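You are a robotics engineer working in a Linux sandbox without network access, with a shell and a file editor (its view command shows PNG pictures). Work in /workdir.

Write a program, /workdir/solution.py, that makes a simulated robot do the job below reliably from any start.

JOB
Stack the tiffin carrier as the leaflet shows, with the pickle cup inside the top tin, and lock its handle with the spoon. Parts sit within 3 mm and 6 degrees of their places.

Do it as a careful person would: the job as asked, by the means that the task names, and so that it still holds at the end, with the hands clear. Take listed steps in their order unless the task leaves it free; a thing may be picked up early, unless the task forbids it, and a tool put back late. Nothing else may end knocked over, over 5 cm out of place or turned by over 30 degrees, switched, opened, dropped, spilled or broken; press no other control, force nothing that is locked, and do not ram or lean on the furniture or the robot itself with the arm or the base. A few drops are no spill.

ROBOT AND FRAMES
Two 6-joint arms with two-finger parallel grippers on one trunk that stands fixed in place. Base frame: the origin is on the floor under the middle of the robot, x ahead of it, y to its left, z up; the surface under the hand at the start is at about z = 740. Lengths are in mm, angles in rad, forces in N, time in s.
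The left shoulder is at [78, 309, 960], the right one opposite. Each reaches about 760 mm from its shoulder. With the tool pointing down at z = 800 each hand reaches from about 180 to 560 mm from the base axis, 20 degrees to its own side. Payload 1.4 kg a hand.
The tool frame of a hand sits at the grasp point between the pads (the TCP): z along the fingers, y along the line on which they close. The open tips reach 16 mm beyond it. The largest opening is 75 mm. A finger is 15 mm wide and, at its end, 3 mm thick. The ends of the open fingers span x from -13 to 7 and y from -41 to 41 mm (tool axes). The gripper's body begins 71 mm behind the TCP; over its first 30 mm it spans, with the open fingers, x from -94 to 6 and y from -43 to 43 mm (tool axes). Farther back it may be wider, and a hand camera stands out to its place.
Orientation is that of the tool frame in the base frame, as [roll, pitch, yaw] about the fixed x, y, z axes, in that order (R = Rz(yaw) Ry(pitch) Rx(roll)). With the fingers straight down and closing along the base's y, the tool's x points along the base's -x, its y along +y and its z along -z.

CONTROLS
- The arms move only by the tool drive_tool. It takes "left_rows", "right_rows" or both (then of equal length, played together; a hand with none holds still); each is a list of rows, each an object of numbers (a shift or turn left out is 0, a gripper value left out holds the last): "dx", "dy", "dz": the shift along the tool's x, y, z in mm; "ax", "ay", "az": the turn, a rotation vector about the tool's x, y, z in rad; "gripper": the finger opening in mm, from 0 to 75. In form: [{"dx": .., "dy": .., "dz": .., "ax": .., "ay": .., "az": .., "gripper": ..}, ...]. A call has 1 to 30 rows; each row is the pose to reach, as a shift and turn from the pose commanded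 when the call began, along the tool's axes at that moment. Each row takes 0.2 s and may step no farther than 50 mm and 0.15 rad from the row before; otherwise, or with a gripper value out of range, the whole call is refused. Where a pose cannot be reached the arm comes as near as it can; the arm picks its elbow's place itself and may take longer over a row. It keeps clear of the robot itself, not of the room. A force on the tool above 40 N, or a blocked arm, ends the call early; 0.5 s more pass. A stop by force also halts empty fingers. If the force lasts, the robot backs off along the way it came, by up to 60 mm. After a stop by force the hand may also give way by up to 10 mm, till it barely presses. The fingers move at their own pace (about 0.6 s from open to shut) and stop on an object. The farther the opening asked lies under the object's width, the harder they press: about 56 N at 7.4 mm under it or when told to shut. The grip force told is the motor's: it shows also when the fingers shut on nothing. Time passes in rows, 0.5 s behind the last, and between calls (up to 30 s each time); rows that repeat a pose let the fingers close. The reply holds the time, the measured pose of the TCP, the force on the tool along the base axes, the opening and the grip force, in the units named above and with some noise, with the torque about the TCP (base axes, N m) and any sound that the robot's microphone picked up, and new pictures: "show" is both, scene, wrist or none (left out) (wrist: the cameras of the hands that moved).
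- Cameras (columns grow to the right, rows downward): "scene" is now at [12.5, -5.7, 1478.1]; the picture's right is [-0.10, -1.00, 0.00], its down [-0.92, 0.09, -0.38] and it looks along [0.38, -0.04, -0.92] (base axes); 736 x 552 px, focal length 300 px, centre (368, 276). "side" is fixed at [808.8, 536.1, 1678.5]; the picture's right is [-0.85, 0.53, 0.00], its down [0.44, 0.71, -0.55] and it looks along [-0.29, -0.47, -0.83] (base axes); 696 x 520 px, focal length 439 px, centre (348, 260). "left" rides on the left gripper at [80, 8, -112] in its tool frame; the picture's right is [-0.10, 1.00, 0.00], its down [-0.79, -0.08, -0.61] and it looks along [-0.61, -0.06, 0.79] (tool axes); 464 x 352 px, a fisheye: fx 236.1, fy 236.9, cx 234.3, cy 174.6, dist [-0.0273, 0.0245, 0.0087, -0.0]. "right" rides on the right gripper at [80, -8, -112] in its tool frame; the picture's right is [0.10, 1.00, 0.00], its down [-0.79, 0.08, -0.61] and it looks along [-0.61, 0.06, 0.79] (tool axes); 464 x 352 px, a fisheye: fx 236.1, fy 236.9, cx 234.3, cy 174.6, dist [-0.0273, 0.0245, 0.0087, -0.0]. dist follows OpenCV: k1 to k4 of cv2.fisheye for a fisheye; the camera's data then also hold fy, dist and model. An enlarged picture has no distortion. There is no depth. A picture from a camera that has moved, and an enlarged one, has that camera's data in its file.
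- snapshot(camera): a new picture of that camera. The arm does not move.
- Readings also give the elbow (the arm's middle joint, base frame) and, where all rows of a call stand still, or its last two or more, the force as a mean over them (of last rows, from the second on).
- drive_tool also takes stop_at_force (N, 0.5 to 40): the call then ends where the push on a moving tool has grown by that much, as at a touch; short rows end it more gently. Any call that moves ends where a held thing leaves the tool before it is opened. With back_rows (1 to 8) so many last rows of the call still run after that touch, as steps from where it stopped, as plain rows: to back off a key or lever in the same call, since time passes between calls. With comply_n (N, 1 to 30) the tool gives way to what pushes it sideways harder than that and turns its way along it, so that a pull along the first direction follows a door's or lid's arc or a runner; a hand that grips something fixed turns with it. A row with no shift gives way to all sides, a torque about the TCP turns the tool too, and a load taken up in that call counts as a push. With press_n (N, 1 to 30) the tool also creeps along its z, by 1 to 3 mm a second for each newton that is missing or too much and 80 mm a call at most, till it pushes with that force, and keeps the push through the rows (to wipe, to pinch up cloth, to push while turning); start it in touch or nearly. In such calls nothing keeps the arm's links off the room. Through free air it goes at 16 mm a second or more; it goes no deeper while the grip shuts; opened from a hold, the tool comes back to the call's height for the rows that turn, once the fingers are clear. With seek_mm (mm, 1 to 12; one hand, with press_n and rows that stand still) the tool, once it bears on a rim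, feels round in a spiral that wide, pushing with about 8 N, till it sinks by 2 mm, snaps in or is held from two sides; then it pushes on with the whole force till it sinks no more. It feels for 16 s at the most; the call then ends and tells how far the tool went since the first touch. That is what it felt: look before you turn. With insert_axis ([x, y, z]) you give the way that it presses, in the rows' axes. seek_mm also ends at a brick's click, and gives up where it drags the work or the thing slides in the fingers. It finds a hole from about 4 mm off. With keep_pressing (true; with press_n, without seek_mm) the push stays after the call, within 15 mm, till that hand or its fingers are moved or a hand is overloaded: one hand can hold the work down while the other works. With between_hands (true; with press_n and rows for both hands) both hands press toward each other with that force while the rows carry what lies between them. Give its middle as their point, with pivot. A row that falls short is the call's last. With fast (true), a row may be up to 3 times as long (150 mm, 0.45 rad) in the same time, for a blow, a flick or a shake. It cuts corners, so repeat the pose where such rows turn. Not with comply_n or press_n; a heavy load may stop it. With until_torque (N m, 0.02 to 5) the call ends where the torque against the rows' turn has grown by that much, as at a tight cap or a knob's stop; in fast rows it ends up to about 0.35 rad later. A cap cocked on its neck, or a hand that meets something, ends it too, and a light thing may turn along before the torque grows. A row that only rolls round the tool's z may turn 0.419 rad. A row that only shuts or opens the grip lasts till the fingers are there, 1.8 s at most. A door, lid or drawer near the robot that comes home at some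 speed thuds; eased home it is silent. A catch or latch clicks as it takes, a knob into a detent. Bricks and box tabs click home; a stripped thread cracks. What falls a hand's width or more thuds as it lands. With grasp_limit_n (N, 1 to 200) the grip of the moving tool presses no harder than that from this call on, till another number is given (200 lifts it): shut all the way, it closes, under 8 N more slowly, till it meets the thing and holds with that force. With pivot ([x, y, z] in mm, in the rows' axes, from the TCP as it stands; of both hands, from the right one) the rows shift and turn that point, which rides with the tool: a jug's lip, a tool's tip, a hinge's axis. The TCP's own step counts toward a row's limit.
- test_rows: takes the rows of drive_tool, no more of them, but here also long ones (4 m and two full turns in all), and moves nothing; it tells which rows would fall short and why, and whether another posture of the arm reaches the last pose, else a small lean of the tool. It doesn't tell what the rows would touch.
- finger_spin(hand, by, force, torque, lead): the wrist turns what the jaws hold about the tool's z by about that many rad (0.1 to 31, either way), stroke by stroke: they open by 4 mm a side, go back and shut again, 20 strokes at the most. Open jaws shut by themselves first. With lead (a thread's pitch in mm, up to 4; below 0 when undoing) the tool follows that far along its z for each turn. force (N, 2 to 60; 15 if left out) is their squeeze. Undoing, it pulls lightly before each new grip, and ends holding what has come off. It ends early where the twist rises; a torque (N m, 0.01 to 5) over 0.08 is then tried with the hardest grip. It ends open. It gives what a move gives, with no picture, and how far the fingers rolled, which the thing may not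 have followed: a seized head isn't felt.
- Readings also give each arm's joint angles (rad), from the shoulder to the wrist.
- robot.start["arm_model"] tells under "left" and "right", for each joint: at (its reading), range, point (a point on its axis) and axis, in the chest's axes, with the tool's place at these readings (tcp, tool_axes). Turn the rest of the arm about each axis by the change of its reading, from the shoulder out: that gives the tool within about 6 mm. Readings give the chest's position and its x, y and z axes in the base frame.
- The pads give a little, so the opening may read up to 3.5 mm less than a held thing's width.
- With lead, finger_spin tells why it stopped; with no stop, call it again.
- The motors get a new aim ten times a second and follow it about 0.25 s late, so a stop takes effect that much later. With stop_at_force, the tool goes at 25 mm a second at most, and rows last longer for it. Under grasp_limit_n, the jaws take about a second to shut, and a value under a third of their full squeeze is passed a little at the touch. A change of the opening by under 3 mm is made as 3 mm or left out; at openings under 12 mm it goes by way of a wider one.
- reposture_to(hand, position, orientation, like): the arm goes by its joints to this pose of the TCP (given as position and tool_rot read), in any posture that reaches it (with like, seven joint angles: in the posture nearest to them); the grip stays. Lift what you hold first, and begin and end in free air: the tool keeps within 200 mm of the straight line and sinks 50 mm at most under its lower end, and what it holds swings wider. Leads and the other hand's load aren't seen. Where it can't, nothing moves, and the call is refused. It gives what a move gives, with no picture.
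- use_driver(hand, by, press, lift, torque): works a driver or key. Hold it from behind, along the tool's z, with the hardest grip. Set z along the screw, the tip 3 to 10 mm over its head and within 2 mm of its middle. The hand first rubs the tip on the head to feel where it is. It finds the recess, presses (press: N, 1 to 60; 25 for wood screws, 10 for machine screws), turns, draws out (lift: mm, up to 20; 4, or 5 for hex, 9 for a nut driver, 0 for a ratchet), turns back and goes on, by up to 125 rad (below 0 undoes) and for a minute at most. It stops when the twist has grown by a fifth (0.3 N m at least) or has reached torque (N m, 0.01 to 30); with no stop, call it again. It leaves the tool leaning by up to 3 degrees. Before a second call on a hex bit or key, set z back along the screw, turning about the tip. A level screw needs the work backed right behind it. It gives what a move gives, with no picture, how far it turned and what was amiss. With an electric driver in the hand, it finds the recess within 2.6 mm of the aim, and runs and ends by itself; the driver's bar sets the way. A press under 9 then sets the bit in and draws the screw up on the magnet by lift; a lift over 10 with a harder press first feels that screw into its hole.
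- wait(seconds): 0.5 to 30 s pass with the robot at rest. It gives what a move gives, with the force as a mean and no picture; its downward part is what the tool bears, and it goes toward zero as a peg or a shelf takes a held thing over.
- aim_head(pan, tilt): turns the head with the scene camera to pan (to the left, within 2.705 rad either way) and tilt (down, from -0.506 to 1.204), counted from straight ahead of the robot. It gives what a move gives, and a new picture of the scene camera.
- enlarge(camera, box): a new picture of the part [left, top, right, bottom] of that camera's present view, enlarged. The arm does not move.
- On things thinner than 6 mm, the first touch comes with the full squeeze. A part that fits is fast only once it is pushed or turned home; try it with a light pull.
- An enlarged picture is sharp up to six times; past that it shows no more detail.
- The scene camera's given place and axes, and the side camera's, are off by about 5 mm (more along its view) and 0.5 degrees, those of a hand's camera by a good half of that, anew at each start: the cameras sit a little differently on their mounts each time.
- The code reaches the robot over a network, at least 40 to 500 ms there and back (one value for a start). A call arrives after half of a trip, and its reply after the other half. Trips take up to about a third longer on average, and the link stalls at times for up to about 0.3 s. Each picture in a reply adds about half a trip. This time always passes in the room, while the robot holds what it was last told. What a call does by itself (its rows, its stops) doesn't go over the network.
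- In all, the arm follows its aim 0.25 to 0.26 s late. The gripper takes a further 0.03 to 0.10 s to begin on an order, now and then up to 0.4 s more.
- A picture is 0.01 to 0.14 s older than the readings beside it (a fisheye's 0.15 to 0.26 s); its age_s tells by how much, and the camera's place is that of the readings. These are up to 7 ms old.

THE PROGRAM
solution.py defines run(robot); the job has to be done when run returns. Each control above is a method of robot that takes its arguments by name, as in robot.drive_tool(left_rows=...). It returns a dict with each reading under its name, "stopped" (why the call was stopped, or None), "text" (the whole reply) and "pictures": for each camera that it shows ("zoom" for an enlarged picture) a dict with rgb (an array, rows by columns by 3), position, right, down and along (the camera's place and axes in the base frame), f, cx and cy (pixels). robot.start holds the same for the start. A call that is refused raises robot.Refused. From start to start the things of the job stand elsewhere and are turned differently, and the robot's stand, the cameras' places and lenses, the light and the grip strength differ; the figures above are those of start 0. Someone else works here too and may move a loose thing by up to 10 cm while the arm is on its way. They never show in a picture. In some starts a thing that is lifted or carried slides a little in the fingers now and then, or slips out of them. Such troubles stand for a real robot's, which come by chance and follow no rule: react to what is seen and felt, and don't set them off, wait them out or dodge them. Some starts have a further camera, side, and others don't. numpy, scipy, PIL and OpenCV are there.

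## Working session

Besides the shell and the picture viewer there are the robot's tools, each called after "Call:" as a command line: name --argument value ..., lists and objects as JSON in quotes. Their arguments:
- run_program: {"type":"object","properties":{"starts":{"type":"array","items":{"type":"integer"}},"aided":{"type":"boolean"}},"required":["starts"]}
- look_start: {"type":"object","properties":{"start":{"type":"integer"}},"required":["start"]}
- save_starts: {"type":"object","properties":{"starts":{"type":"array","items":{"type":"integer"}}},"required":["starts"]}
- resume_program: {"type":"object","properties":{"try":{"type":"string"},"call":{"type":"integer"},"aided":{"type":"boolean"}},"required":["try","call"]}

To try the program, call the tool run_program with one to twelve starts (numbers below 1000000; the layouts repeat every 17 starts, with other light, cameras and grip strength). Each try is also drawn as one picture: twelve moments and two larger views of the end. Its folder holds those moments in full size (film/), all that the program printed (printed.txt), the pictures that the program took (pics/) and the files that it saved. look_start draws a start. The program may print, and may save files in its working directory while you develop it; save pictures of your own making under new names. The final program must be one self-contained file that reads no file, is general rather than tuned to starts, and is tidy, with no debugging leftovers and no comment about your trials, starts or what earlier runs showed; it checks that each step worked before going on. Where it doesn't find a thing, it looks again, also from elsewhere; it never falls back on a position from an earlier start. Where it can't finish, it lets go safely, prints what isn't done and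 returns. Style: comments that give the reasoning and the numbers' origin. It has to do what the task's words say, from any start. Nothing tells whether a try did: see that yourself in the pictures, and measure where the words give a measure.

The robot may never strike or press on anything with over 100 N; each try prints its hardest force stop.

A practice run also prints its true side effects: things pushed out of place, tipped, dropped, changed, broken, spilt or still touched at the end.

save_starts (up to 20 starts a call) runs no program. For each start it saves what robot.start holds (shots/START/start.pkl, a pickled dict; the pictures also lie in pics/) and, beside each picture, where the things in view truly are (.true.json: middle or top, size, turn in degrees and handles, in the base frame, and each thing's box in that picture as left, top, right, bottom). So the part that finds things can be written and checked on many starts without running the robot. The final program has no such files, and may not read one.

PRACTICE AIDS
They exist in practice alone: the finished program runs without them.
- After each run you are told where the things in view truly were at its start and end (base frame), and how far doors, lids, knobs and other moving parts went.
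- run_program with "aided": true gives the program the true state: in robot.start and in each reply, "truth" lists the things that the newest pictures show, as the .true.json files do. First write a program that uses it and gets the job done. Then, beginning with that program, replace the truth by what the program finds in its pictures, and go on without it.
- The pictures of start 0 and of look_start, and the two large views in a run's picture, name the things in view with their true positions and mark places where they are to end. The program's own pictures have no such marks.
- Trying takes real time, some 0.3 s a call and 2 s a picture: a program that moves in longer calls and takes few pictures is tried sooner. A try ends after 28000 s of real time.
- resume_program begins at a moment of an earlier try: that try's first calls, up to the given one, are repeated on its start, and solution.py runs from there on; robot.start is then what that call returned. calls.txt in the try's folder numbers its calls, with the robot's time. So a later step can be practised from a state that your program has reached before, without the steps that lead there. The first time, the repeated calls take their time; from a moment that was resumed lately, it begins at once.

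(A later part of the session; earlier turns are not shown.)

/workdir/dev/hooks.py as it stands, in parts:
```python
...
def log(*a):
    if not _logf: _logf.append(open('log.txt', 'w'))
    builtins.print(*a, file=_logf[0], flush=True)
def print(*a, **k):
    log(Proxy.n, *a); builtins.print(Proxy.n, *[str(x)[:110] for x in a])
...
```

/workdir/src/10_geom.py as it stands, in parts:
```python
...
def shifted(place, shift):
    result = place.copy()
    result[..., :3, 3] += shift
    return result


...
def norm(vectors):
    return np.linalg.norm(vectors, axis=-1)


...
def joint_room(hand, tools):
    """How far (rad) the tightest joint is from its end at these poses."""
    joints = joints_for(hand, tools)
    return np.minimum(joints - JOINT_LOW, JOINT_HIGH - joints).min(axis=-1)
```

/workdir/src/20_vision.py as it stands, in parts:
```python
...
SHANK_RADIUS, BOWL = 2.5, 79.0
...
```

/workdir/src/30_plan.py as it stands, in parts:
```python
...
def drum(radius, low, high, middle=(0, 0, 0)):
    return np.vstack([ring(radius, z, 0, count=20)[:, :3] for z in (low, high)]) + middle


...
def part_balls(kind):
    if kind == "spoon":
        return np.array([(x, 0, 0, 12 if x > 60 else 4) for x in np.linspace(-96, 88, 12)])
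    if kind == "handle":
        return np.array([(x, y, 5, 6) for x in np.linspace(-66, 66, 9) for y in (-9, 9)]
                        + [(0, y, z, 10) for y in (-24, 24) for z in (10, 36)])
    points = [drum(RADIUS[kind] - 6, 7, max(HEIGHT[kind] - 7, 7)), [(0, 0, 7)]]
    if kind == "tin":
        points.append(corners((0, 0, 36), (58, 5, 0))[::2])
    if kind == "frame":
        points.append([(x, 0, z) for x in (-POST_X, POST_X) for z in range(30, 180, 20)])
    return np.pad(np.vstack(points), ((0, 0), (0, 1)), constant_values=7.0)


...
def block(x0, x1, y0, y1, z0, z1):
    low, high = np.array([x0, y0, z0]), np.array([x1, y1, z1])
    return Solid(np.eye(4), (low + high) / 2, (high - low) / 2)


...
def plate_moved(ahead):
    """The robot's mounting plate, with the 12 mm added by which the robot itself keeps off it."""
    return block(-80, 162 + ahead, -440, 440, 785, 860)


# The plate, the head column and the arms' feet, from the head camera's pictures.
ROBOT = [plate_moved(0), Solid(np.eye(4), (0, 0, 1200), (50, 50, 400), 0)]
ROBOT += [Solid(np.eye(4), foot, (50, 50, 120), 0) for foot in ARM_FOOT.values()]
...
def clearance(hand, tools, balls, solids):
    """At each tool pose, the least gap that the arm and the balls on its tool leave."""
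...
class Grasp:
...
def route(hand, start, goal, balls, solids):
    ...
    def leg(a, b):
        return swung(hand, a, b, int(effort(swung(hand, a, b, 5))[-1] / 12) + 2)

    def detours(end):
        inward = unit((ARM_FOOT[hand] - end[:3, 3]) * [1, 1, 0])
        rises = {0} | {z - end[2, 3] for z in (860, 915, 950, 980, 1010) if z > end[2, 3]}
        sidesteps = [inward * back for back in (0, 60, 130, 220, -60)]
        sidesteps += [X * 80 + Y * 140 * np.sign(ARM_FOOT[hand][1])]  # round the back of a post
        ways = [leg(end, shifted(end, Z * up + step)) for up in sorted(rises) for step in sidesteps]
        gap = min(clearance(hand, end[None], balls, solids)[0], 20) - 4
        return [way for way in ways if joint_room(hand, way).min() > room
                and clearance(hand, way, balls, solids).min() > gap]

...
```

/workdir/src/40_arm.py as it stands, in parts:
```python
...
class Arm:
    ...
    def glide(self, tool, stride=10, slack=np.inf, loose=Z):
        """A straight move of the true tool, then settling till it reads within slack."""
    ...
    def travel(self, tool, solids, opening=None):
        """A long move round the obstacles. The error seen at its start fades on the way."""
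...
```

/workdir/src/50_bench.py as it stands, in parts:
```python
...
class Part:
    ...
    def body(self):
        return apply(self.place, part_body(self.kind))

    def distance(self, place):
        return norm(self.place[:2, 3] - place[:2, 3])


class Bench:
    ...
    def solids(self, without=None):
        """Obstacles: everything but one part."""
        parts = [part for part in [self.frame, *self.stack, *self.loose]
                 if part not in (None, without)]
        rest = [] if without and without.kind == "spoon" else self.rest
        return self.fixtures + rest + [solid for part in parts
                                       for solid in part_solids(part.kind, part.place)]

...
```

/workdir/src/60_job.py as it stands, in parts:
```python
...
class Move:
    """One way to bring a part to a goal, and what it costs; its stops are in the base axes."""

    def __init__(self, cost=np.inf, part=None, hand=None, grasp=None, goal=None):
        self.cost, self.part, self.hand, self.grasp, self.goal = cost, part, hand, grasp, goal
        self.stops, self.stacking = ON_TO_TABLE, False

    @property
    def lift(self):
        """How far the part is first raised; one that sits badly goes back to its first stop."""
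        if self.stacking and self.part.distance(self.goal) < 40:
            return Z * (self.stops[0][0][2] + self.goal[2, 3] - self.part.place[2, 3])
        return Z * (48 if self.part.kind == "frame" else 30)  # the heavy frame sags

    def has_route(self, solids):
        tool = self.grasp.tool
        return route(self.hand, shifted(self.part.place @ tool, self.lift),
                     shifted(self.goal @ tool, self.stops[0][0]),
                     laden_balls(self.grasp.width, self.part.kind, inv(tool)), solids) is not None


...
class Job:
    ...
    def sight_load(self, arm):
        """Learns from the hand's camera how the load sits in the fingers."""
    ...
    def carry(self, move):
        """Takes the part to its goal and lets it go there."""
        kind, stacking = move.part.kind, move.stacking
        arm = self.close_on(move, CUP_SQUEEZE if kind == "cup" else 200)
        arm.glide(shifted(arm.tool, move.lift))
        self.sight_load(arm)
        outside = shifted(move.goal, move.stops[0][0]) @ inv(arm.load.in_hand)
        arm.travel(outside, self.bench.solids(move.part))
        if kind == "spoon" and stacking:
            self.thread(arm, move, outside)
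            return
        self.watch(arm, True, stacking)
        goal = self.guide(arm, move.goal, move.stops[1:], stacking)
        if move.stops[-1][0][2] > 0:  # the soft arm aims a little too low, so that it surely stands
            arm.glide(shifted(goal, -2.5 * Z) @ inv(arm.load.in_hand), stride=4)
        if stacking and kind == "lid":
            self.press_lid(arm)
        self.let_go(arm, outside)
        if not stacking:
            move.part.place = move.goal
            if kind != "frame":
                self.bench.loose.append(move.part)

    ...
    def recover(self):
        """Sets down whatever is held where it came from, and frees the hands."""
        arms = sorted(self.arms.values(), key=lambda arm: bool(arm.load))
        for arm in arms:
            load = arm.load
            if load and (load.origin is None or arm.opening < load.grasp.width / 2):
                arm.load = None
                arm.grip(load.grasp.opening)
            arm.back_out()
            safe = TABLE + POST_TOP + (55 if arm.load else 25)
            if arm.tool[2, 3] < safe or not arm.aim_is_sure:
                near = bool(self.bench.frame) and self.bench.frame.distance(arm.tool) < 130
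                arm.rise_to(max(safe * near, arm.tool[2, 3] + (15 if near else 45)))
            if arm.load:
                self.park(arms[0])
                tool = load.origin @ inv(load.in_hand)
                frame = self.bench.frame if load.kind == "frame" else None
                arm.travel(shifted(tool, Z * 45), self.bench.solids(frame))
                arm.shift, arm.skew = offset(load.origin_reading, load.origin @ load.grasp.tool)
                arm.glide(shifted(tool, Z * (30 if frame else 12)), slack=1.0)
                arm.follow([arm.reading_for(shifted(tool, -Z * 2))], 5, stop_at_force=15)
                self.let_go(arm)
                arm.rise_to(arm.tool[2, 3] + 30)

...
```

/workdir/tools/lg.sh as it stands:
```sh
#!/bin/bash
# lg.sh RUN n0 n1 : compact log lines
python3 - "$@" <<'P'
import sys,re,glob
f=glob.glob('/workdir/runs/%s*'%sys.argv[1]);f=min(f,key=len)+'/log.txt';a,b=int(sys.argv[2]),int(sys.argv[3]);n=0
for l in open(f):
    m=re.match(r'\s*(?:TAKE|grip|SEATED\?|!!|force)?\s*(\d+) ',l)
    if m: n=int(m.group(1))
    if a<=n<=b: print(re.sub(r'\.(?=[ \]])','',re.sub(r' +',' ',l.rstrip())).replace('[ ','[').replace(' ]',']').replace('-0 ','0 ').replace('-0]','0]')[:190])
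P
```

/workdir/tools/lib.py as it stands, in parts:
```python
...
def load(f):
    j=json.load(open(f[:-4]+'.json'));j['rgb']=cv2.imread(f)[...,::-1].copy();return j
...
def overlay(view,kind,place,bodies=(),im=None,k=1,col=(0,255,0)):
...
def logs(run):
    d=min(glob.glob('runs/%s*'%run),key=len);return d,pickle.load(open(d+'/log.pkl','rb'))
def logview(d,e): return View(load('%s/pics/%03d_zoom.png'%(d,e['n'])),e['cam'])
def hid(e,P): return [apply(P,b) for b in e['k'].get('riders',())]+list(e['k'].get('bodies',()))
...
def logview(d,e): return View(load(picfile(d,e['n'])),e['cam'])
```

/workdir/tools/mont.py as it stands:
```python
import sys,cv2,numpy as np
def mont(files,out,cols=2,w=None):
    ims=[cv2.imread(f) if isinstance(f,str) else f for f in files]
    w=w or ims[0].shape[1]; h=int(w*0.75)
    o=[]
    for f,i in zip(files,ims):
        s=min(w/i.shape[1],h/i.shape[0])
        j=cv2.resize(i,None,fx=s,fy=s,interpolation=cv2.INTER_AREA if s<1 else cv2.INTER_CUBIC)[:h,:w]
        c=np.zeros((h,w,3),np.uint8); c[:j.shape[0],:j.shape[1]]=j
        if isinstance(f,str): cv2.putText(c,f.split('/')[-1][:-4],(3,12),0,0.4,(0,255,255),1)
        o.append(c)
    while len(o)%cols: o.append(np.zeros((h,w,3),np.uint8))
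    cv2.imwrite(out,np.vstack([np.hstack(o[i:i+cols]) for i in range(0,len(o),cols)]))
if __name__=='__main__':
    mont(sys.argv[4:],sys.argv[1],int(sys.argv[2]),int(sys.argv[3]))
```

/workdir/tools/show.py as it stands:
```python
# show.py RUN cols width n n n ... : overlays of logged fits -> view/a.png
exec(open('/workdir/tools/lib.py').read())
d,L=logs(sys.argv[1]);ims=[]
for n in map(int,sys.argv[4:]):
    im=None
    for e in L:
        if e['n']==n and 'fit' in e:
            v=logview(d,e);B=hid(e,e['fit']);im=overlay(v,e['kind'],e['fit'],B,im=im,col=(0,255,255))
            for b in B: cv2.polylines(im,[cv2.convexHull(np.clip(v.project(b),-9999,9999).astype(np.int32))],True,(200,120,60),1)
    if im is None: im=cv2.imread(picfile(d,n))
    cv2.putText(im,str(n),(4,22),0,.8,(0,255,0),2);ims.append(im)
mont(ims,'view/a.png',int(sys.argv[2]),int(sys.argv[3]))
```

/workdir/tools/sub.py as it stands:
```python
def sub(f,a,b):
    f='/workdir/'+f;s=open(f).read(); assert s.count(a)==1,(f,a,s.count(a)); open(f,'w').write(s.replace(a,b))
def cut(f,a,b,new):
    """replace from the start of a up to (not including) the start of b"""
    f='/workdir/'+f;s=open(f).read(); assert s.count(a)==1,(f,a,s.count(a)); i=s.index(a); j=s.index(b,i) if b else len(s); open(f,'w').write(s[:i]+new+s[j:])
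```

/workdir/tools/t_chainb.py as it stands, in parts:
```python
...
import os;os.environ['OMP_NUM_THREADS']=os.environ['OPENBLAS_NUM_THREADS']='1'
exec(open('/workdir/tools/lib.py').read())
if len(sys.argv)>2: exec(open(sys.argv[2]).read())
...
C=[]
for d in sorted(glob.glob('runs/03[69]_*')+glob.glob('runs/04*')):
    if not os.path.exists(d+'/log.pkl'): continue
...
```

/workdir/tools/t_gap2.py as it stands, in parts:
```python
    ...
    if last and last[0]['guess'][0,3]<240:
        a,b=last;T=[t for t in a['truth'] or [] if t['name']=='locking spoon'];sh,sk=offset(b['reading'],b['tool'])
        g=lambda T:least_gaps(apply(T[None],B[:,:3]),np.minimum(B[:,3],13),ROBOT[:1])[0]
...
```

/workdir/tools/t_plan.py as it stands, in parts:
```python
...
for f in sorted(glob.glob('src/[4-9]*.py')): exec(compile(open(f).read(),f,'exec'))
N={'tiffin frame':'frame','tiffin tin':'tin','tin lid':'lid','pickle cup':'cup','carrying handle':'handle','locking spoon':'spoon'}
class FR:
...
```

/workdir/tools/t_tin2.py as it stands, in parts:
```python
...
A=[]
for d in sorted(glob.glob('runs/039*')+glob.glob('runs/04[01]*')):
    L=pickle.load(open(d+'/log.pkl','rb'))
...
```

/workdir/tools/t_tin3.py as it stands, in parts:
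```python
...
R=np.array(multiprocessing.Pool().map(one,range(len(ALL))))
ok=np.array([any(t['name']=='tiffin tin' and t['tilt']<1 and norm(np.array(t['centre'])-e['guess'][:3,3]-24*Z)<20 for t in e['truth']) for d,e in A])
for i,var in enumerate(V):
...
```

```bash
cd /workdir; python3 - <<'E'
exec(open('tools/sub.py').read())
sub('src/30_plan.py','''        return np.array([(x, 0, 0, 12 if x > 60 else 4) for x in np.linspace(-96, 88, 12)])
''','''        rim = drum(1, 0, 0)[:20:2] * [17, 10, 0] + BOWL * X
        return np.array([(x, 0, 0, 4) for x in np.linspace(-96, 50, 10)] + [(*p, 5) for p in rim])
''')
sub('src/30_plan.py','''    """The robot's mounting plate, with the 12 mm added by which the robot itself keeps off it."""
    return block(-80, 162 + ahead, -440, 440, 785, 860)


# The plate, the head column and the arms' feet, from the head camera's pictures.
''','''    """The robot's mounting plate, which overhangs the table's near edge."""
    return block(-80, PLATE_FRONT + ahead, -440, 440, 785, 860)


# The plate, the head column and the arms' feet, from the cameras' pictures.
PLATE_FRONT = 162
''')
sub('src/50_bench.py','''    def distance(self, place):
        return norm(self.place[:2, 3] - place[:2, 3])
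''','''    @property
    def out_from_plate(self):
        """The shift that it needs in order to rise past the robot's plate."""
        return X * max(PLATE_FRONT + 16 - self.body[:, 0].min(), 0)

    def distance(self, place):
        return norm(self.place[:2, 3] - place[:2, 3])
''')
sub('src/60_job.py','''        return Z * (48 if self.part.kind == "frame" else 30)  # the heavy frame sags
''','''        # The heavy frame sags.
        return Z * (48 if self.part.kind == "frame" else 32) + self.part.out_from_plate
''')
sub('src/60_job.py','''        arm.glide(shifted(arm.tool, move.lift))
        self.sight_load(arm)
''','''        lifted = shifted(arm.tool, move.lift)
        if move.lift[0]:  # first out of its rest's notches
            arm.glide(shifted(arm.tool, 11 * Z))
        arm.glide(lifted)
        self.sight_load(arm)
''')
sub('src/60_job.py','''                arm.travel(shifted(tool, Z * 45), self.bench.solids(frame))
''','''                lift = Z * 45 + Part(load.kind, load.origin).out_from_plate
                arm.travel(shifted(tool, lift), self.bench.solids(frame))
''')
E
sed -i 's/for s in ((0,0,0),.*/for s in (m.lift,):/' tools/t_lift.py; python3 tools/t_lift.py 043_start83 043_start91 043_start76 043_start81 043_start78 043_start80 2>&1 | cut -c1-200
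```

```text
043_start83 site [382.1 -30.2] tool z [-38.1  35.7 -85.3] lean 10.0 cost 5.0
    [21.2  0.  32. ] plate 51 stack 8 spoon 20 room 0.85
    route: spoon-plate 7 stack 16 [[21, 0, 32], [14, -15, 74], [6, -31, 116], [-3, -46, 158], [1, -65, 176], [27, -112, 167]]
043_start91 site [371.5 -30.1] tool z [-19.9  23.6 -95.1] lean 10.0 cost 5.6
    [18.7  0.  32. ] plate 36 stack 35 spoon 19 room 0.93
    route: spoon-plate 19 stack 31 [[19, 0, 32], [19, 0, 76], [19, 0, 120], [27, -10, 144], [56, -53, 149], [78, -97, 155]]
043_start76 site [354.6   0.2] tool z [-43.1  50.2 -75. ] lean 29.999999999999996 cost 3.2
    [ 0.  0. 32.] plate 24 stack 55 spoon 17 room 0.78
    route: spoon-plate 17 stack 26 [[0, 0, 32], [19, -24, 70], [36, -49, 107], [51, -75, 145], [64, -101, 182], [75, -127, 220]]
043_start81 site [342.3  70.9] tool z [-30.4  50.4 -80.9] lean 29.999999999999996 cost 3.8
    [ 9.  0. 32.] plate 22 stack 30 spoon 18 room 0.78
    route: spoon-plate 18 stack 30 [[9, 0, 32], [38, -33, 51], [62, -70, 70], [80, -109, 90], [89, -140, 104], [125, -142, 120]]
043_start78 site [363.8   1.2] tool z [-34.1  42.9 -83.7] lean 29.999999999999996 cost 3.2
    [14.4  0.  32. ] plate 41 stack 27 spoon 19 room 0.78
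    route: spoon-plate 19 stack 34 [[14, 0, 32], [43, -32, 47], [67, -69, 62], [85, -108, 76], [94, -140, 88], [125, -151, 116]]
043_start80 site [351.7  -0.8] tool z [-41.5  40.7 -81.4] lean 20.0 cost 2.4
    [ 9.5  0.  32. ] plate 34 stack 46 spoon 18 room 0.68
    route: spoon-plate 18 stack 27 [[9, 0, 32], [9, 0, 77], [9, 0, 122], [9, 0, 167], [26, -28, 179], [52, -84, 180]]
```

```bash
cd /workdir; tools/lg.sh 043_start89 0 40 | cut -c1-170; grep -n "handle" runs/043_start89/log.txt | cut -c1-170 | sed -n 1,60p | tail -45
```

```text
 5 measure_mount fingers 0.99/0.99 [297.9 391.3 968.3] t179.1 y-180 d[-3.3 -0.3 1.8] r[0.1 0 -0.1] F[0 0 0]
 7 measure_mount fingers 0.99/0.99 [304.3 -246.9 971.2] t179.6 y-180 d[-1.8 2.3 2.2] r[-0.1 0 0.1] F[1 2 0]
 10 examine frame 0.94/0.94 [401.4 -29.9 732.5] t0.3 y-91 d[2.4 1.1 -7.5] r[0.2 -0.2 -90.7] F[1 0 0] T 403 -30 740 y-91 t0
 12 examine lid 1.00/1.00 [297.9 211.4 731.8] t0.1 y0 d[0.9 2.4 -8.2] r[-0.1 -0.1 0] F[1 0 0] T 299 211 740 y63 t0
 13 examine lid 1.00/0.95 [237.8 -286 731.8] t0.2 y0 d[0.8 0 -8.2] r[0.1 -0.1 0] F[1 0 0] T 240 -286 740 y-7 t0
 14 examine lid 0.93/0.93 [435 -481.7 731.8] t0.2 y0 d[3 -3.7 -8.2] r[0.1 -0.1 0] F[1 0 0] T 437 -481 740 y137 t0
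 15 examine tin 0.96/0.96 [462.1 -195.2 730.9] t0.2 y38 d[6.1 -2.2 -9.1] r[0.2 0.1 38.3] F[1 0 0] T 464 -195 740 y39 t0
 16 examine tin 0.96/0.96 [420.8 416.8 731.5] t0.1 y87 d[3.8 3.8 -8.5] r[0.1 0 87.1] F[1 0 0] T 422 417 740 y-93 t0
 17 examine tin 0.92/0.92 [523.5 139.7 732.2] t0.2 y-21 d[4.5 2.7 -7.8] r[0.2 0.1 -21.2] F[1 0 0] T 526 140 740 y-22 t0
 18 examine handle 0.62/0.62 [270.8 -59.1 735.3] t0.2 y94 d[0.8 -1.1 -4.7] r[0 -0.2 -1] F[1 0 0] T 274 -59 740 y-86 t0
 19 examine handle 0.14/0.14 [292.3 -740.3 739.6] t0.1 y117 d[-13.7 -1.3 -0.4] r[-0.1 0.1 -2.7] F[1 0 0] T 274 -59 740 y-86 t0
 20 examine handle 0.18/0.18 [183.1 -696.2 752.2] t0.2 y105 d[-14.9 3.8 12.2] r[0 0.2 -4.7] F[1 0 0] T 274 -59 740 y-86 t0
 21 examine handle 0.00/0.00 [168 -433 740] t0.0 y90 d[0 0 0] r[0 0 0] F[1 0 0] T 274 -59 740 y-86 t0
 22 examine cup 1.00/1.00 [513.6 278.7 733.5] t0.0 y0 d[3.6 3.7 -6.5] r[0 0 0] F[1 0 0] T 516 279 740 y-77 t0
 23 examine spoon 0.94/0.94 [195 -98.3 758.5] t15.0 y-88 d[0 -1.3 -2.5] r[-0.1 0 -0.6] F[1 0 0] T 198 -99 761 y-88 t15
 25 examine handle 0.65/0.65 [268.8 -59.7 740] t0.0 y94 d[1.8 -1.7 0] r[0 0 -1] F[1 0 0] T 274 -59 740 y-86 t0
 26 examine handle 0.15/0.15 [292.2 -749.3 740] t0.0 y118 d[-13.8 -1.3 0] r[0 0 -1.5] F[1 0 0] T 274 -59 740 y-86 t0
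 27 examine handle 0.11/0.11 [183 -716.1 740] t0.0 y102 d[-15 -4.1 0] r[0 0 -7.6] F[1 0 0] T 274 -59 740 y-86 t0
 28 examine handle 0.12/0.01 [144.4 -450.9 740] t0.0 y96 d[-20.6 -11.9 0] r[0 0 5.5] F[1 0 0] T 274 -59 740 y-86 t0
 30 examine handle 0.66/0.66 [268.8 -59.7 740] t0.0 y94 d[1.8 -1.7 0] r[0 0 -1] F[1 0 0] T 274 -59 740 y-86 t0
 31 examine handle 0.14/0.14 [292.2 -749.4 740] t0.0 y118 d[-10.8 -4.4 0] r[0 0 -1.6] F[1 0 0] T 274 -59 740 y-86 t0
 32 examine handle 0.14/0.14 [179.2 -702.3 740] t0.0 y104 d[-18.8 9.7 0] r[0 0 -6.4] F[1 0 0] T 274 -59 740 y-86 t0
 33 examine handle 0.12/0.01 [144.4 -450.9 740] t0.0 y96 d[-20.6 -11.9 0] r[0 0 5.5] F[1 0 0] T 274 -59 740 y-86 t0
TAKE 33 t=8 frame right [398.2 -30.3 740] -> [350 0 740] lean 20 cost 0.2 90
 grip 34 24 -> 24.0 shift [0 0 0] skew [0 0 0] sag [0 0 0 0 0 0] F [0 -1.2 0.3]
 36 sight_part frame 0.73/0.73 [405 -11.3 748.3] t3.3 y-91 d[6.7 19.1 8.3] r[3.1 -1 -0.1] F[-2 -2 -1] T 403 -30 740 y-91 t0
 38 sight_part frame 0.71/0.71 [399.6 -31.6 740.9] t0.0 y-91 d[1.4 -1.3 0.9] r[0 0 -0.2] F[0 0 1] T 403 -30 740 y-91 t0
44:  67 examine    handle 0.12/0.01 [ 144. -451.  740.] t0.0 y95 d[-21. -12.   0.] r[-0.   0.   5.5] F[ 1 -1  2] T 271 -62 740 y-88 t0
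76: 114 examine    handle 0.67/0.67 [265.4 -62.9 740. ] t0.0 y92 d[1.4 1.1 0. ] r[-0.   0.   1.7] F[2 3 1] T 271 -62 740 y-88 t0
77: 115 examine    handle 0.12/0.12 [ 188.9 -738.9  740. ] t0.0 y108 d[ -3.1 -32.9  -0. ] r[ 0.  -0.  -6.7] F[2 3 1] T 271 -62 740 y-88 t0
78: 116 examine    handle 0.13/0.13 [ 255.3 -770.3  740. ] t0.0 y114 d[-11.7 -10.3  -0. ] r[-0.   0.  -5.9] F[2 3 1] T 271 -62 740 y-88 t0
79: 117 examine    handle 0.12/0.01 [ 143.7 -451.   740. ] t0.0 y95 d[-21.3 -12.    0. ] r[-0.   0.   5.4] F[2 3 1] T 271 -62 740 y-88 t0
109: 154 examine    handle 0.65/0.65 [265.5 -62.8 740. ] t0.0 y92 d[ 1.5 -1.8  0. ] r[-0.   0.   1.8] F[1 0 1] T 271 -62 740 y-88 t0
110: 155 examine    handle 0.13/0.13 [ 190.4 -741.5  740. ] t0.0 y109 d[ -4.6 -32.5  -0. ] r[-0.   0.  -6.5] F[1 0 1] T 271 -62 740 y-88 t0
111: 156 examine    handle 0.14/0.14 [ 273.4 -782.2  740. ] t0.0 y109 d[ -2.6 -25.2   0. ] r[ -0.    0.  -10.8] F[1 0 1] T 271 -62 740 y-88 t0
112: 157 examine    handle 0.12/0.01 [ 144.1 -451.   740. ] t0.0 y95 d[-20.9 -12.    0. ] r[-0.   0.   5.5] F[1 0 1] T 271 -62 740 y-88 t0
140: 200 examine    handle 0.63/0.63 [265.5 -62.8 740. ] t0.0 y92 d[ 1.5 -1.8  0. ] r[-0.   0.   1.8] F[2 0 0] T 271 -62 740 y-88 t0
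141: 201 examine    handle 0.11/0.11 [ 180.6 -710.5  740. ] t0.0 y105 d[-11.4  -4.5  -0. ] r[ 0.  -0.  -9.6] F[2 0 0] T 271 -62 740 y-88 t0
142: 202 examine    handle 0.14/0.14 [ 271.5 -773.2  740. ] t0.0 y111 d[ -1.5 -19.2   0. ] r[-0.   0.  -9.3] F[2 0 0] T 271 -62 740 y-88 t0
143: 203 examine    handle 0.12/0.01 [ 143.8 -451.   740. ] t0.0 y95 d[-21.2 -12.    0. ] r[-0.   0.   5.4] F[2 0 0] T 271 -62 740 y-88 t0
172: 241 examine    handle 0.65/0.65 [265.4 -62.8 740. ] t0.0 y92 d[ 1.4 -1.8  0. ] r[-0.   0.   1.8] F[2 1 1] T 271 -62 740 y-88 t0
173: 242 examine    handle 0.11/0.11 [ 180.1 -709.1  740. ] t0.0 y105 d[-11.9  -3.1  -0. ] r[ 0.  -0.  -9.5] F[2 1 1] T 271 -62 740 y-88 t0
174: 243 examine    handle 0.12/0.12 [ 268.1 -777.1  740. ] t0.0 y119 d[ -4.9 -23.1   0. ] r[-0.   0.  -0.7] F[2 1 1] T 271 -62 740 y-88 t0
175: 244 examine    handle 0.12/0.01 [ 143.6 -451.   740. ] t0.0 y95 d[-21.4 -12.    0. ] r[-0.   0.   5.4] F[2 1 1] T 271 -62 740 y-88 t0
201: 282 examine    handle 0.63/0.63 [265.4 -62.8 740. ] t0.0 y92 d[ 1.4 -1.8  0. ] r[-0.   0.   1.8] F[ 1 -2  1] T 271 -62 740 y-88 t0
202: 283 examine    handle 0.11/0.11 [ 179.9 -711.7  740. ] t0.0 y105 d[-12.1  -5.7   0. ] r[ -0.    0.  -10.2] F[ 1 -2  1] T 271 -62 740 y-88 t0
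203: 284 examine    handle 0.12/0.12 [ 273.2 -810.4  740. ] t0.0 y112 d[  6.2 -50.4   0. ] r[-0.   0.  -8.3] F[ 1 -2  1] T 271 -62 740 y-88 t0
204: 285 examine    handle 0.12/0.01 [ 144.2 -451.   740. ] t0.0 y95 d[-20.8 -12.    0. ] r[-0.   0.   5.5] F[ 1 -2  1] T 271 -62 740 y-88 t0
228: 321 examine    handle 0.64/0.64 [265.4 -62.8 740. ] t0.0 y92 d[ 1.4 -1.8  0. ] r[-0.   0.   1.8] F[1 0 0] T 271 -62 740 y-88 t0
229: 322 examine    handle 0.12/0.12 [ 187.5 -737.5  740. ] t0.0 y109 d[ -4.5 -31.5  -0. ] r[-0.   0.  -6.4] F[1 0 0] T 271 -62 740 y-88 t0
230: 323 examine    handle 0.10/0.10 [ 267.8 -760.6  740. ] t0.0 y119 d[ 0.8 -0.6 -0. ] r[-0.   0.  -1.1] F[1 0 0] T 271 -62 740 y-88 t0
231: 324 examine    handle 0.12/0.01 [ 143.9 -451.   740. ] t0.0 y95 d[-21.1 -12.    0. ] r[-0.   0.   5.5] F[1 0 0] T 271 -62 740 y-88 t0
261: 361 examine    handle 0.65/0.65 [265.4 -62.8 740. ] t0.0 y92 d[ 1.4 -1.8  0. ] r[-0.   0.   1.8] F[ 1 -2  1] T 271 -62 740 y-88 t0
262: 362 examine    handle 0.12/0.12 [ 187.8 -737.3  740. ] t0.0 y109 d[ -4.2 -31.3   0. ] r[-0.   0.  -6.3] F[ 1 -2  1] T 271 -62 740 y-88 t0
263: 363 examine    handle 0.13/0.13 [ 274.2 -782.8  740. ] t0.0 y118 d[  1.2 -31.8  -0. ] r[ 0.  -0.  -2.3] F[ 1 -2  1] T 271 -62 740 y-88 t0
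264: 364 examine    handle 0.12/0.01 [ 143.9 -451.   740. ] t0.0 y95 d[-21.1 -12.    0. ] r[-0.   0.   5.5] F[ 1 -2  1] T 271 -62 740 y-88 t0
267: 369 examine    handle 0.77/0.77 [266.2 -63.7 740.5] t1.9 y92 d[-0.8 -2.7  0.5] r[ 0.6 -1.8  1.7] F[-2 -3 -2] T 271 -62 740 y-88 t0
268:370 Trying again: no handle is in view and in reach
271: 375 examine    handle 0.16/0.16 [339.6 -12.7 887.1] t15.6 y-65 d[-10.5 -11.8  -0.9] r[  8.7 -13.1  22.8] F[ 1 -2  1] T 271 -62 740 y-88 t0
272: 376 examine    handle 0.07/0.07 [328.  -16.5 907.5] t0.3 y-77 d[-22.1 -15.5  -2.5] r[-0.3 -0.1 11.6] F[ 1 -2  1] T 271 -62 740 y-88 t0
273:377 Trying again: no handle is in view and in reach
275: 379 examine    handle 0.18/0.18 [342.1 -13.2 881.9] t14.6 y-62 d[ -8.1 -12.2  -6. ] r[  9.6 -11.2  25.5] F[ 1 -2  1] T 271 -62 740 y-88 t0
276: 380 examine    handle 0.07/0.07 [328.  -16.5 907.4] t0.4 y-77 d[-22.2 -15.5  -2.5] r[-0.5 -0.  11.6] F[ 1 -2  1] T 271 -62 740 y-88 t0
277:381 Trying again: no handle is in view and in reach
279: 383 examine    handle 0.17/0.17 [341.6 -12.2 882.6] t16.3 y-64 d[ -8.6 -11.2  -5.3] r[  8.4 -14.1  23.8] F[ 1 -2  1] T 271 -62 740 y-88 t0
280: 384 examine    handle 0.06/0.06 [361.9 -10.8 913.2] t1.0 y-72 d[11.7 -9.8  3.4] r[-0.6  0.6 17. ] F[ 1 -2  1] T 271 -62 740 y-88 t0
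281:385 Trying again: no handle is in view and in reach
283: 387 examine    handle 0.18/0.18 [342.2 -13.3 881.8] t14.8 y-62 d[ -8.  -12.3  -6. ] r[  9.6 -11.5  25.4] F[ 1 -2  1] T 271 -62 740 y-88 t0
284: 388 examine    handle 0.06/0.06 [361.6 -10.9 913.4] t0.7 y-72 d[11.4 -9.9  3.6] r[ 0.6  0.3 16.9] F[ 1 -2  1] T 271 -62 740 y-88 t0
285:389 Trying again: no handle is in view and in reach
287: 391 examine    handle 0.18/0.18 [342.1 -13.3 882.1] t14.7 y-62 d[ -8.1 -12.3  -5.6] r[  9.6 -11.4  25.4] F[ 1 -2  1] T 271 -62 740 y-88 t0
288: 392 examine    handle 0.07/0.07 [328.7 -16.4 905.8] t0.2 y-77 d[-21.5 -15.4  -3.9] r[-0.2 -0.1 11.8] F[ 1 -2  1] T 271 -62 740 y-88 t0
```

```bash
cd /workdir; python3 - <<'E'
exec(open('tools/sub.py').read())
cut('src/30_plan.py','''        gap = min(clearance(hand, end[None], balls, solids)[0], 20) - 4
''',None,'''        for way in ways:
            gaps = clearance(hand, way, balls, solids)
            if joint_room(hand, way).min() > room and gaps.min() > min(gaps[0], 20) - 4:
                yield way, gaps[3:].min(initial=60) + 10  # near its ends, less has to do

    room = min(joint_room(hand, np.array([start, goal])).min() - 0.02, 0.05)
    pairs = sorted(itertools.product(detours(start), detours(goal)), key=lambda pair: norm(np.diff(
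        np.array([start, *(way[-1] for way, _ in pair), goal])[:, :3, 3], axis=0)).sum())
    best, best_gap = None, 8.0
    for (leaving, first_gap), (arriving, last_gap) in pairs:
        if min(first_gap, last_gap) <= best_gap:
            continue
        middle = leg(leaving[-1], arriving[-1])
        if joint_room(hand, middle).min() > room:
            gap = min(first_gap, clearance(hand, middle, balls, solids).min(), last_gap)
            if gap > best_gap:
                best, best_gap = np.concatenate([leaving, middle, arriving[::-1]]), gap + 1
            if gap > 26:  # covers the arm's sag and the cameras' error together
                break
    return best
''')
E
python3 tools/t_lift.py 043_start83 043_start91 043_start81 2>&1 | cut -c1-200; python3 tools/show.py 043_start89 2 800 25 369; grep -h "examine    handle" runs/04[0-3]*/log.txt | awk '{print $4}' | cut -d/ -f1 | cut -c1-3 | sort | uniq -c; for d in runs/043*; do grep -h "examine    handle" $d/log.txt | head -1 | cut -c1-70; done
```

```text
043_start83 site [382.1 -30.2] tool z [-38.1  35.7 -85.3] lean 10.0 cost 5.0
    [21.2  0.  32. ] plate 51 stack 8 spoon 20 room 0.85
    route: spoon-plate 20 stack 16 [[21, 0, 32], [21, 0, 77], [21, 0, 121], [28, -13, 144], [51, -64, 147], [69, -114, 151]]
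043_start91 site [371.5 -30.1] tool z [-19.9  23.6 -95.1] lean 10.0 cost 5.6
    [18.7  0.  32. ] plate 36 stack 35 spoon 19 room 0.93
    route: spoon-plate 19 stack 31 [[19, 0, 32], [19, 0, 76], [19, 0, 120], [27, -10, 144], [56, -53, 149], [78, -97, 155]]
043_start81 site [342.3  70.9] tool z [-30.4  50.4 -80.9] lean 29.999999999999996 cost 3.8
    [ 9.  0. 32.] plate 22 stack 30 spoon 18 room 0.78
    route: spoon-plate 18 stack 30 [[9, 0, 32], [38, -33, 51], [62, -70, 70], [80, -109, 90], [89, -140, 104], [125, -142, 120]]
     10 0.0
     46 0.1
      4 0.2
     12 0.6
      7 0.7
     51 0.8
     18 0.9
  18 examine    handle 0.83/0.83 [279.8 -59.2 740.7] t0.1 y94 d[ 0.8 -
  21 examine    handle 0.21/0.21 [307.5 724.9 751.8] t0.0 y64 d[-28.5 
  18 examine    handle 0.80/0.80 [280.6  18.7 742.2] t0.3 y90 d[-1.4 -
  21 examine    handle 0.14/0.14 [300.8 766.6 740.1] t0.1 y62 d[-23.2 
  21 examine    handle 0.83/0.83 [307.5 -95.4 748.5] t0.1 y106 d[-4.5 
  18 examine    handle 0.98/0.98 [348.4 108.3 738.7] t0.3 y86 d[ 0.4  
  18 examine    handle 0.89/0.89 [314.5 -24.1 736.5] t0.2 y76 d[ 2.5  
  21 examine    handle 0.95/0.95 [330.4  69.4 729.7] t0.4 y81 d[  3.4 
  18 examine    handle 0.62/0.62 [270.8 -59.1 735.3] t0.2 y94 d[ 0.8 -
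  18 examine    handle 0.85/0.85 [295.7 -49.3 743.7] t0.2 y82 d[-1.3 -
  21 examine    handle 0.11/0.11 [331.6 820.8 740.7] t0.0 y63 d[-7.4 1
  18 examine    handle 0.78/0.78 [287.2  31.7 737.7] t0.3 y90 d[ 2.2 -
```

View /workdir/view/a.png

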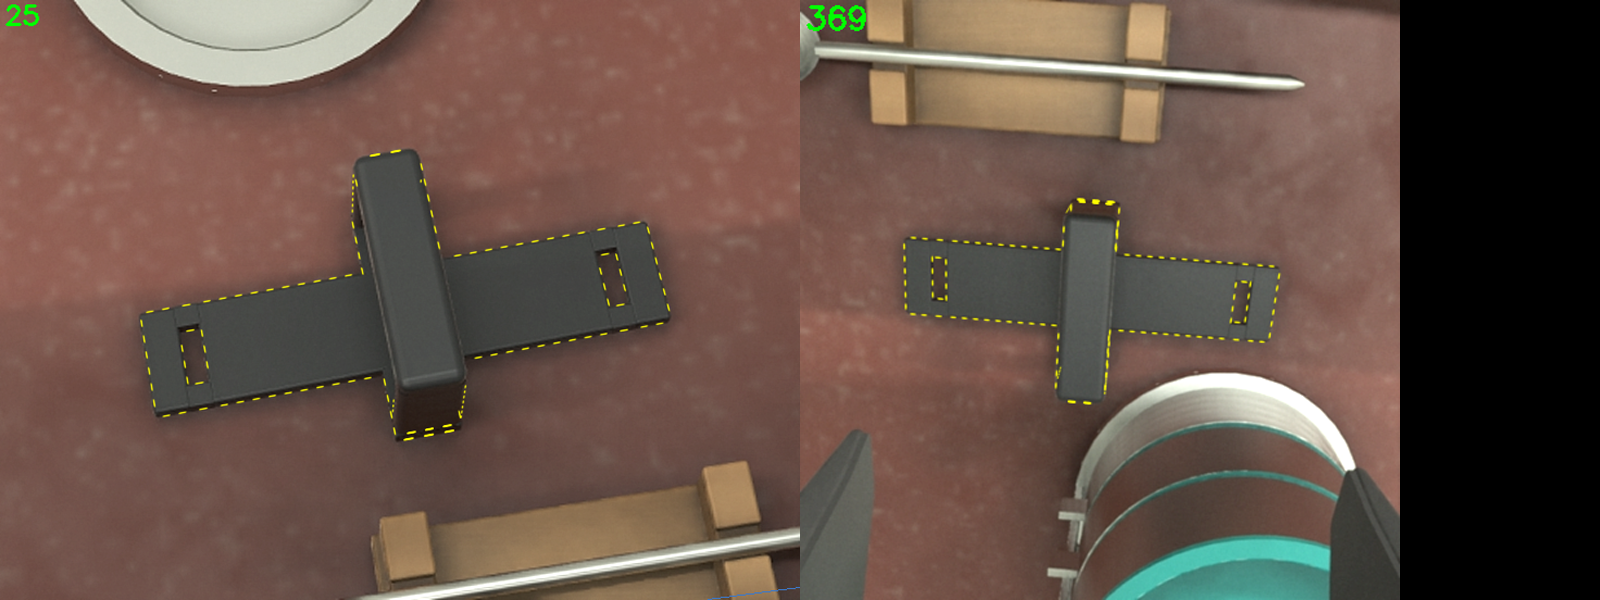

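```bash
cd /workdir; cat > tools/t_conv.py <<'E'
exec(open('/workdir/tools/lib.py').read())
N={'frame':'tiffin frame','tin':'tiffin tin','lid':'tin lid','cup':'pickle cup','handle':'carrying handle','spoon':'locking spoon'}
R={}
for d in sorted(glob.glob('runs/039*')+glob.glob('runs/04*')):
    if not os.path.exists(d+'/log.pkl'): continue
    for e in pickle.load(open(d+'/log.pkl','rb')):
        if e['who']=='examine' and e['truth'] is not None and e['guess'][2,3]<(762 if 'spoon' in e['kind'] else 741):
            k=e['kind'].split()[0]
            ok=any(t['name']==N[k] and norm(np.array(t['centre'][:2])-e['fit'][:2,3])<16 and t['centre'][2]-t['size'][2]/2<(765 if k=='spoon' else 743) for t in e['truth'])
            R.setdefault((e['kind'],ok),[]).append((round(e['share'],2),d[5:].replace('_start',':'),e['n']))
for (k,ok),v in sorted(R.items()):
    v=sorted(v,reverse=not ok);u=[];
    for x in v:
        if all(x[1]!=y[1] for y in u): u.append(x)
    print(k,ok,len(v),[(float(a),b,c) for a,b,c in u[:5]])
E
python3 tools/t_conv.py
```

```text
cup False 195 [(1.0, '043:76', 23), (1.0, '041:76', 23), (0.69, '041:77', 349), (0.62, '041:74', 517)]
cup True 57 [(0.31, '041:77', 333), (0.96, '040:63', 23), (0.98, '039:35', 22), (1.0, '039:34', 22), (1.0, '039:36', 23)]
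frame False 81 [(0.62, '043:93', 10), (0.61, '039:8', 12), (0.61, '039:47', 13), (0.59, '043:81', 12), (0.59, '041:69', 12)]
frame True 819 [(0.74, '040:51', 425), (0.75, '041:72', 1065), (0.76, '041:75', 713), (0.77, '039:49', 382), (0.77, '040:48', 475)]
handle False 48 [(0.21, '043:76', 21), (0.21, '040:45', 21), (0.2, '041:79', 21), (0.2, '040:63', 21), (0.19, '039:36', 21)]
handle True 67 [(0.62, '043:89', 18), (0.69, '040:44', 33), (0.75, '039:38', 18), (0.75, '041:77', 19), (0.77, '043:93', 23)]
lid True 162 [(0.87, '040:60', 13), (0.93, '043:89', 14), (0.95, '040:63', 17), (0.96, '043:81', 256), (0.97, '039:35', 17)]
spoon False 751 [(0.68, '041:76', 579), (0.62, '041:73', 633), (0.39, '043:83', 669), (0.37, '040:66', 22), (0.36, '043:93', 28)]
spoon True 83 [(0.64, '041:71', 610), (0.67, '039:8', 521), (0.68, '041:68', 585), (0.69, '040:66', 32), (0.7, '041:72', 710)]
spoon on table False 59 [(0.45, '043:83', 652), (0.31, '043:91', 32)]
spoon on table True 13 [(0.41, '043:83', 603), (0.77, '043:93', 469), (0.8, '043:76', 36), (0.85, '043:91', 33), (0.93, '043:81', 35)]
tin False 4 [(0.89, '043:76', 20), (0.89, '041:76', 20), (0.15, '041:72', 245)]
tin True 154 [(0.84, '040:39', 18), (0.84, '041:73', 17), (0.85, '039:40', 124), (0.85, '043:72', 266), (0.86, '039:35', 19)]
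```

```bash
cd /workdir; sed -n '/^class Plan/,$p' src/20_vision.py; tools/lg.sh 043_start81 460 500 | grep -v spoon_in_posts | cut -c1-260
```

```text
class Plan:
    """A view laid flat on the table, CELL mm to the pixel, with x down the rows."""

    CELL = 3.0
    XS, YS = np.arange(90, 1020, CELL), np.arange(-850, 1000, CELL)
    # Each kind's colour, the height of its plainest face, and its half length and width.
    SHAPES = {"frame": ("steel", 8, 60, 60), "tin": ("steel", 48, 55, 55),
              "lid": ("teal", 14, 55, 55), "cup": ("steel", 23, 22, 22),
              "handle": ("black", 3, 71, 13), "spoon": ("steel", 20, 100, 14)}

    def __init__(self, view):
        self.view = view
        r, g, b = np.moveaxis(view.rgb, -1, 0)
        grey = np.clip((g / (r + 1) - 0.74) / 0.14, 0, 1) * (g < 1.3 * r) * (g < 1.3 * b)
        colours = {"table": is_table(cv2.GaussianBlur(view.rgb, (0, 0), 1)),
                   "teal": np.clip((g - 1.2 * r) / 15, 0, 1),
                   "steel": grey * np.clip((g - 52) / 20, 0, 1),
                   "black": grey * np.clip((76 - g) / 15, 0, 1)}
        self.colours = {name: image.astype(np.float32) for name, image in colours.items()}

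    def flat(self, colour, height=0.0):
        points = np.stack(np.meshgrid(self.XS, self.YS, [TABLE + height], indexing="ij"), -1)
        pixels = self.view.project(points[:, :, 0]).astype(np.float32)
        return cv2.remap(self.colours[colour], pixels, None, cv2.INTER_LINEAR)

    def stencil(self, kind, yaw):
        """Weights that give a shape's mean colour less that of a band round it."""
        _, _, length, width = self.SHAPES[kind]
        steps = np.arange(-(length + 12) // self.CELL, 1) * self.CELL
        x, y = np.meshgrid(*[np.r_[steps, -steps[-2::-1]]] * 2, indexing="ij")
        x, y = x * np.cos(yaw) + y * np.sin(yaw), y * np.cos(yaw) - x * np.sin(yaw)
        if length == width:
            pieces = [np.hypot(x, y) - length]
        elif kind == "spoon":
            pieces = [np.hypot((x - BOWL) / 1.5, y) - width,
                      np.maximum(np.abs(x + 22) - 76, np.abs(y) - 2.2)]
        else:
            pieces = [np.maximum(np.abs(x) - length, np.abs(y) - width)]
        weights = 0.0
        for outside in pieces:
            inside, band = outside < 0, (outside > 3) & (outside < 10)
            weights += inside / inside.sum() - band / band.sum()
        return (weights / len(pieces)).astype(np.float32)

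    def candidates(self, kind, count, lift=0.0):
        """Rough poses of up to count patches shaped and coloured like this kind, best first."""
        colour, height, length, width = self.SHAPES[kind]
        image = self.flat(colour, height + lift)
        yaws = ([0.0] if length == width else
                np.arange(0, 360, 2.5) * DEG if kind == "spoon" else np.arange(0, 180, 5) * DEG)
        score, best_yaw = np.full(image.shape, -1.0), np.zeros(image.shape)
        for yaw in yaws:
            match = cv2.filter2D(image, -1, self.stencil(kind, yaw))
            best_yaw[match > score] = yaw
            score = np.maximum(score, match)
        # Parts have table round them; patches on the leaflet, the walls and the arms don't.
        side = 2 * int((length + 45) / self.CELL) + 1
        score *= np.minimum(cv2.blur(self.flat("table", height + lift), (side, side)) / 0.3, 1)
        found = []
        while len(found) < count and score.max() > 0.33:
            i, j = np.unravel_index(np.argmax(score), score.shape)
            place = level((self.XS[i], self.YS[j], TABLE + lift), best_yaw[i, j])
            found.append(place @ ON_REST if kind == "spoon" else place)
            score[np.hypot(self.XS[:, None] - self.XS[i], self.YS - self.YS[j]) < length + 20] = -1
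        return found

    def patches(self, mask, least_area):
        """Bounds (x from, x to, y from, y to) of the connected patches of a flat mask."""
        _, _, stats, _ = cv2.connectedComponentsWithStats(mask.astype(np.uint8))
        return [(self.XS[i], self.XS[i + rows - 1], self.YS[j], self.YS[j + columns - 1])
                for j, i, columns, rows, area in stats[1:] if area * self.CELL**2 > least_area]

    def table_bounds(self):
        table = cv2.morphologyEx(self.flat("table"), cv2.MORPH_OPEN, np.ones((5, 5))) > 0.5
        bounds = np.array(self.patches(table, 1500)).reshape(-1, 4)
        if not len(bounds):
            return None
        return bounds[:, 0].min(), bounds[:, 1].max(), bounds[:, 2].min(), bounds[:, 3].max()

    def tall_things(self, table):
        """Bounds of things on the table that are larger than any part, such as the leaflet."""
        side = 2 * int(64 / self.CELL) + 1
        solid = cv2.medianBlur((self.flat("table") < 0.5).astype(np.uint8), 5)
        solid = cv2.morphologyEx(solid, cv2.MORPH_OPEN, np.ones((side, side)))
        solid[(self.XS < 480) | (self.XS > table[1] - 25)] = 0  # nearer are the parked arms
        solid[:, (self.YS < table[2] + 25) | (self.YS > table[3] - 25)] = 0
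        return self.patches(solid, 8000)

    def free_radius(self):
        """For each cell, how far it is to anything that isn't bare table."""
        table = cv2.medianBlur((self.flat("table") > 0.5).astype(np.uint8), 3)
        return cv2.distanceTransform(table, cv2.DIST_L2, 5) * self.CELL

 460 examine frame 0.79/0.53 [342.3 70.9 740.3] t0.1 y-79 d[-0.1 0 0.1] r[0 0 0] F[2 -2 2] T 346 76 740 y-78 t0
 461 examine handle 0.87/0.87 [341.9 70.7 891.2] t0.5 y-79 d[-0.6 -0.2 2.8] r[0 0.4 0] F[2 -2 2] T 347 76 888 y101 t0
SEATED? 461 7 handle [-0.6 -0.2 2.8] [0 0.4 0]
 -> True
TAKE 462 t=856 spoon right [188.2 -5 744.5] -> [356.2 3.3 899] lean 30 cost 3.8 [-15 -22.5]
 grip 463 15 -> 14.6 shift [0 0 0] skew [0 0 0] sag [0 -1.8 -2.5 0.2 -1 0.5] F [1.1 -2 1.7]
 465 sight_part spoon on table 0.89/0.82 [185.7 5 766.8] t11.8 y-94 d[-2.5 10 22.2] r[0.4 -11.9 -0.7] F[0 0 1] T 188 3 761 y-93 t15
 467 sight_part spoon on table 0.98/0.86 [187.4 -4.1 739.4] t0.8 y-93 d[-0.8 0.9 -5.1] r[0.3 0.3 -0.1] F[2 1 -2] T 188 3 761 y-93 t15
 !! 468 None ["right hand out of reach, approached as far as the arm can: row 2 (row 2: the arm would meet the robot's body; short by 5.0 mm and 0.035 rad)"]
468 Trying again: the right arm was stopped: out of reach
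 reposture 471 [213 -49.3 850.2] [212.4, -49.6, 849.7] None
 473 examine frame 0.79/0.53 [342.2 70.9 740.4] t0.1 y-79 d[0 0 0.1] r[0 0 0] F[-1 2 -2] T 346 76 740 y-78 t0
 476 examine spoon 0.13/0.13 [263.7 -687.3 744.5] t1.0 y-177 d[0.2 -1.7 0] r[0 0 0.2] F[-1 2 -2] T 188 3 761 y-93 t15
 477 examine spoon 0.11/0.11 [231.1 734.9 744.5] t1.0 y70 d[1.4 -0.5 0] r[0 0 2.2] F[-1 2 -2] T 188 3 761 y-93 t15
 478 examine spoon 0.88/0.57 [188.2 -5 744.5] t1.0 y-93 d[-1.7 -3.8 0] r[0 0 -0.7] F[-1 2 -2] T 188 3 761 y-93 t15
TAKE 478 t=884 spoon right [188.2 -5 744.5] -> [356.1 3.2 899.1] lean 30 cost 4.2 [-22.5 -30]
 480 sight_part spoon on table 0.98/0.84 [186.7 4.7 766.9] t11.8 y-94 d[-1.5 9.7 22.4] r[0.5 -11.8 -1] F[1 1 2] T 188 3 761 y-93 t15
 !! 481 None ["right hand out of reach, approached as far as the arm can: row 9 (row 9: the arm would meet the robot's body; short by 3.0 mm and 0.017 rad)"]
481 Trying again: the right arm was stopped: out of reach
 reposture 484 [211.5 -52.3 845.9] [211.2, -52.3, 845.7] None
 486 examine frame 0.77/0.52 [342.2 70.9 740.6] t0.1 y-79 d[0 0 0.1] r[0 0 0] F[0 2 -1] T 346 76 740 y-78 t0
 489 examine spoon 0.12/0.12 [231.1 734.9 744.5] t1.0 y70 d[1.3 -0.5 0] r[0 0 2.1] F[0 2 -1] T 188 3 761 y-93 t15
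 490 examine spoon 0.14/0.14 [263.5 -686.4 744.5] t1.0 y-178 d[0 -0.8 0] r[0 0 -0.3] F[0 2 -1] T 188 3 761 y-93 t15
 491 examine spoon 0.29/0.29 [638.9 83.7 744.5] t1.0 y-7 d[-5.2 -4.1 0] r[0 0 -1.7] F[0 2 -1] T 188 3 761 y-93 t15
 492 examine spoon 0.18/0.18 [712.5 -545 744.5] t1.0 y91 d[-2.2 -0.6 0] r[0 0 -2] F[0 2 -1] T 188 3 761 y-93 t15
 grip 493 75 -> 74.9 shift [0 0 0] skew [0 0 0] sag [0 -0.1 -0.2 0 -0.1 0] F [0 1.3 -1.2]
 495 sight_part handle 0.84/0.41 [345.1 72 889.8] t3.3 y-80 d[1.7 1.1 1.1] r[-0.5 3.3 -1.4] F[-2 -1 -1] T 347 76 888 y101 t0
 497 examine spoon on table 0.94/0.94 [187.9 -1.6 759.7] t13.9 y-93 d[-1.1 -0.6 -1.3] r[0.6 1.1 -0.6] F[-2 -1 -1] T 188 3 761 y-93 t15
TAKE 498 t=935 spoon right [187.9 -1.8 761] -> [356.1 3.2 899.2] lean 30 cost 3.9 [-15 -45 -52.5]
 grip 499 15 -> 14.6 shift [0 0 0] skew [0 0 0] sag [0 0 0 0 0 0] F [1.6 -1.2 0.6]
```

```bash
cd /workdir; python3 - <<'E'
exec(open('tools/lib.py').read())
ims=[]
for run,n in (('043_start81',478),('041_start76',579),('039_start8',521),('040_start66',32),('043_start76',20),('043_start76',23)):
    d,L=logs(run);e=[e for e in L if e['n']==n and e['who']!='seen'][0];v=logview(d,e)
    im=cv2.resize(overlay(v,e['kind'],e['fit'],hid(e,e['fit'])),(560,420));cv2.putText(im,'%s %d z%.0f'%(run,n,e['fit'][2,3]),(5,15),0,.5,(0,255,0));ims.append(im)
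cv2.imwrite('view/a.png',np.vstack([np.hstack(ims[:3]),np.hstack(ims[3:])]))
E
```

```text
(no output)
```

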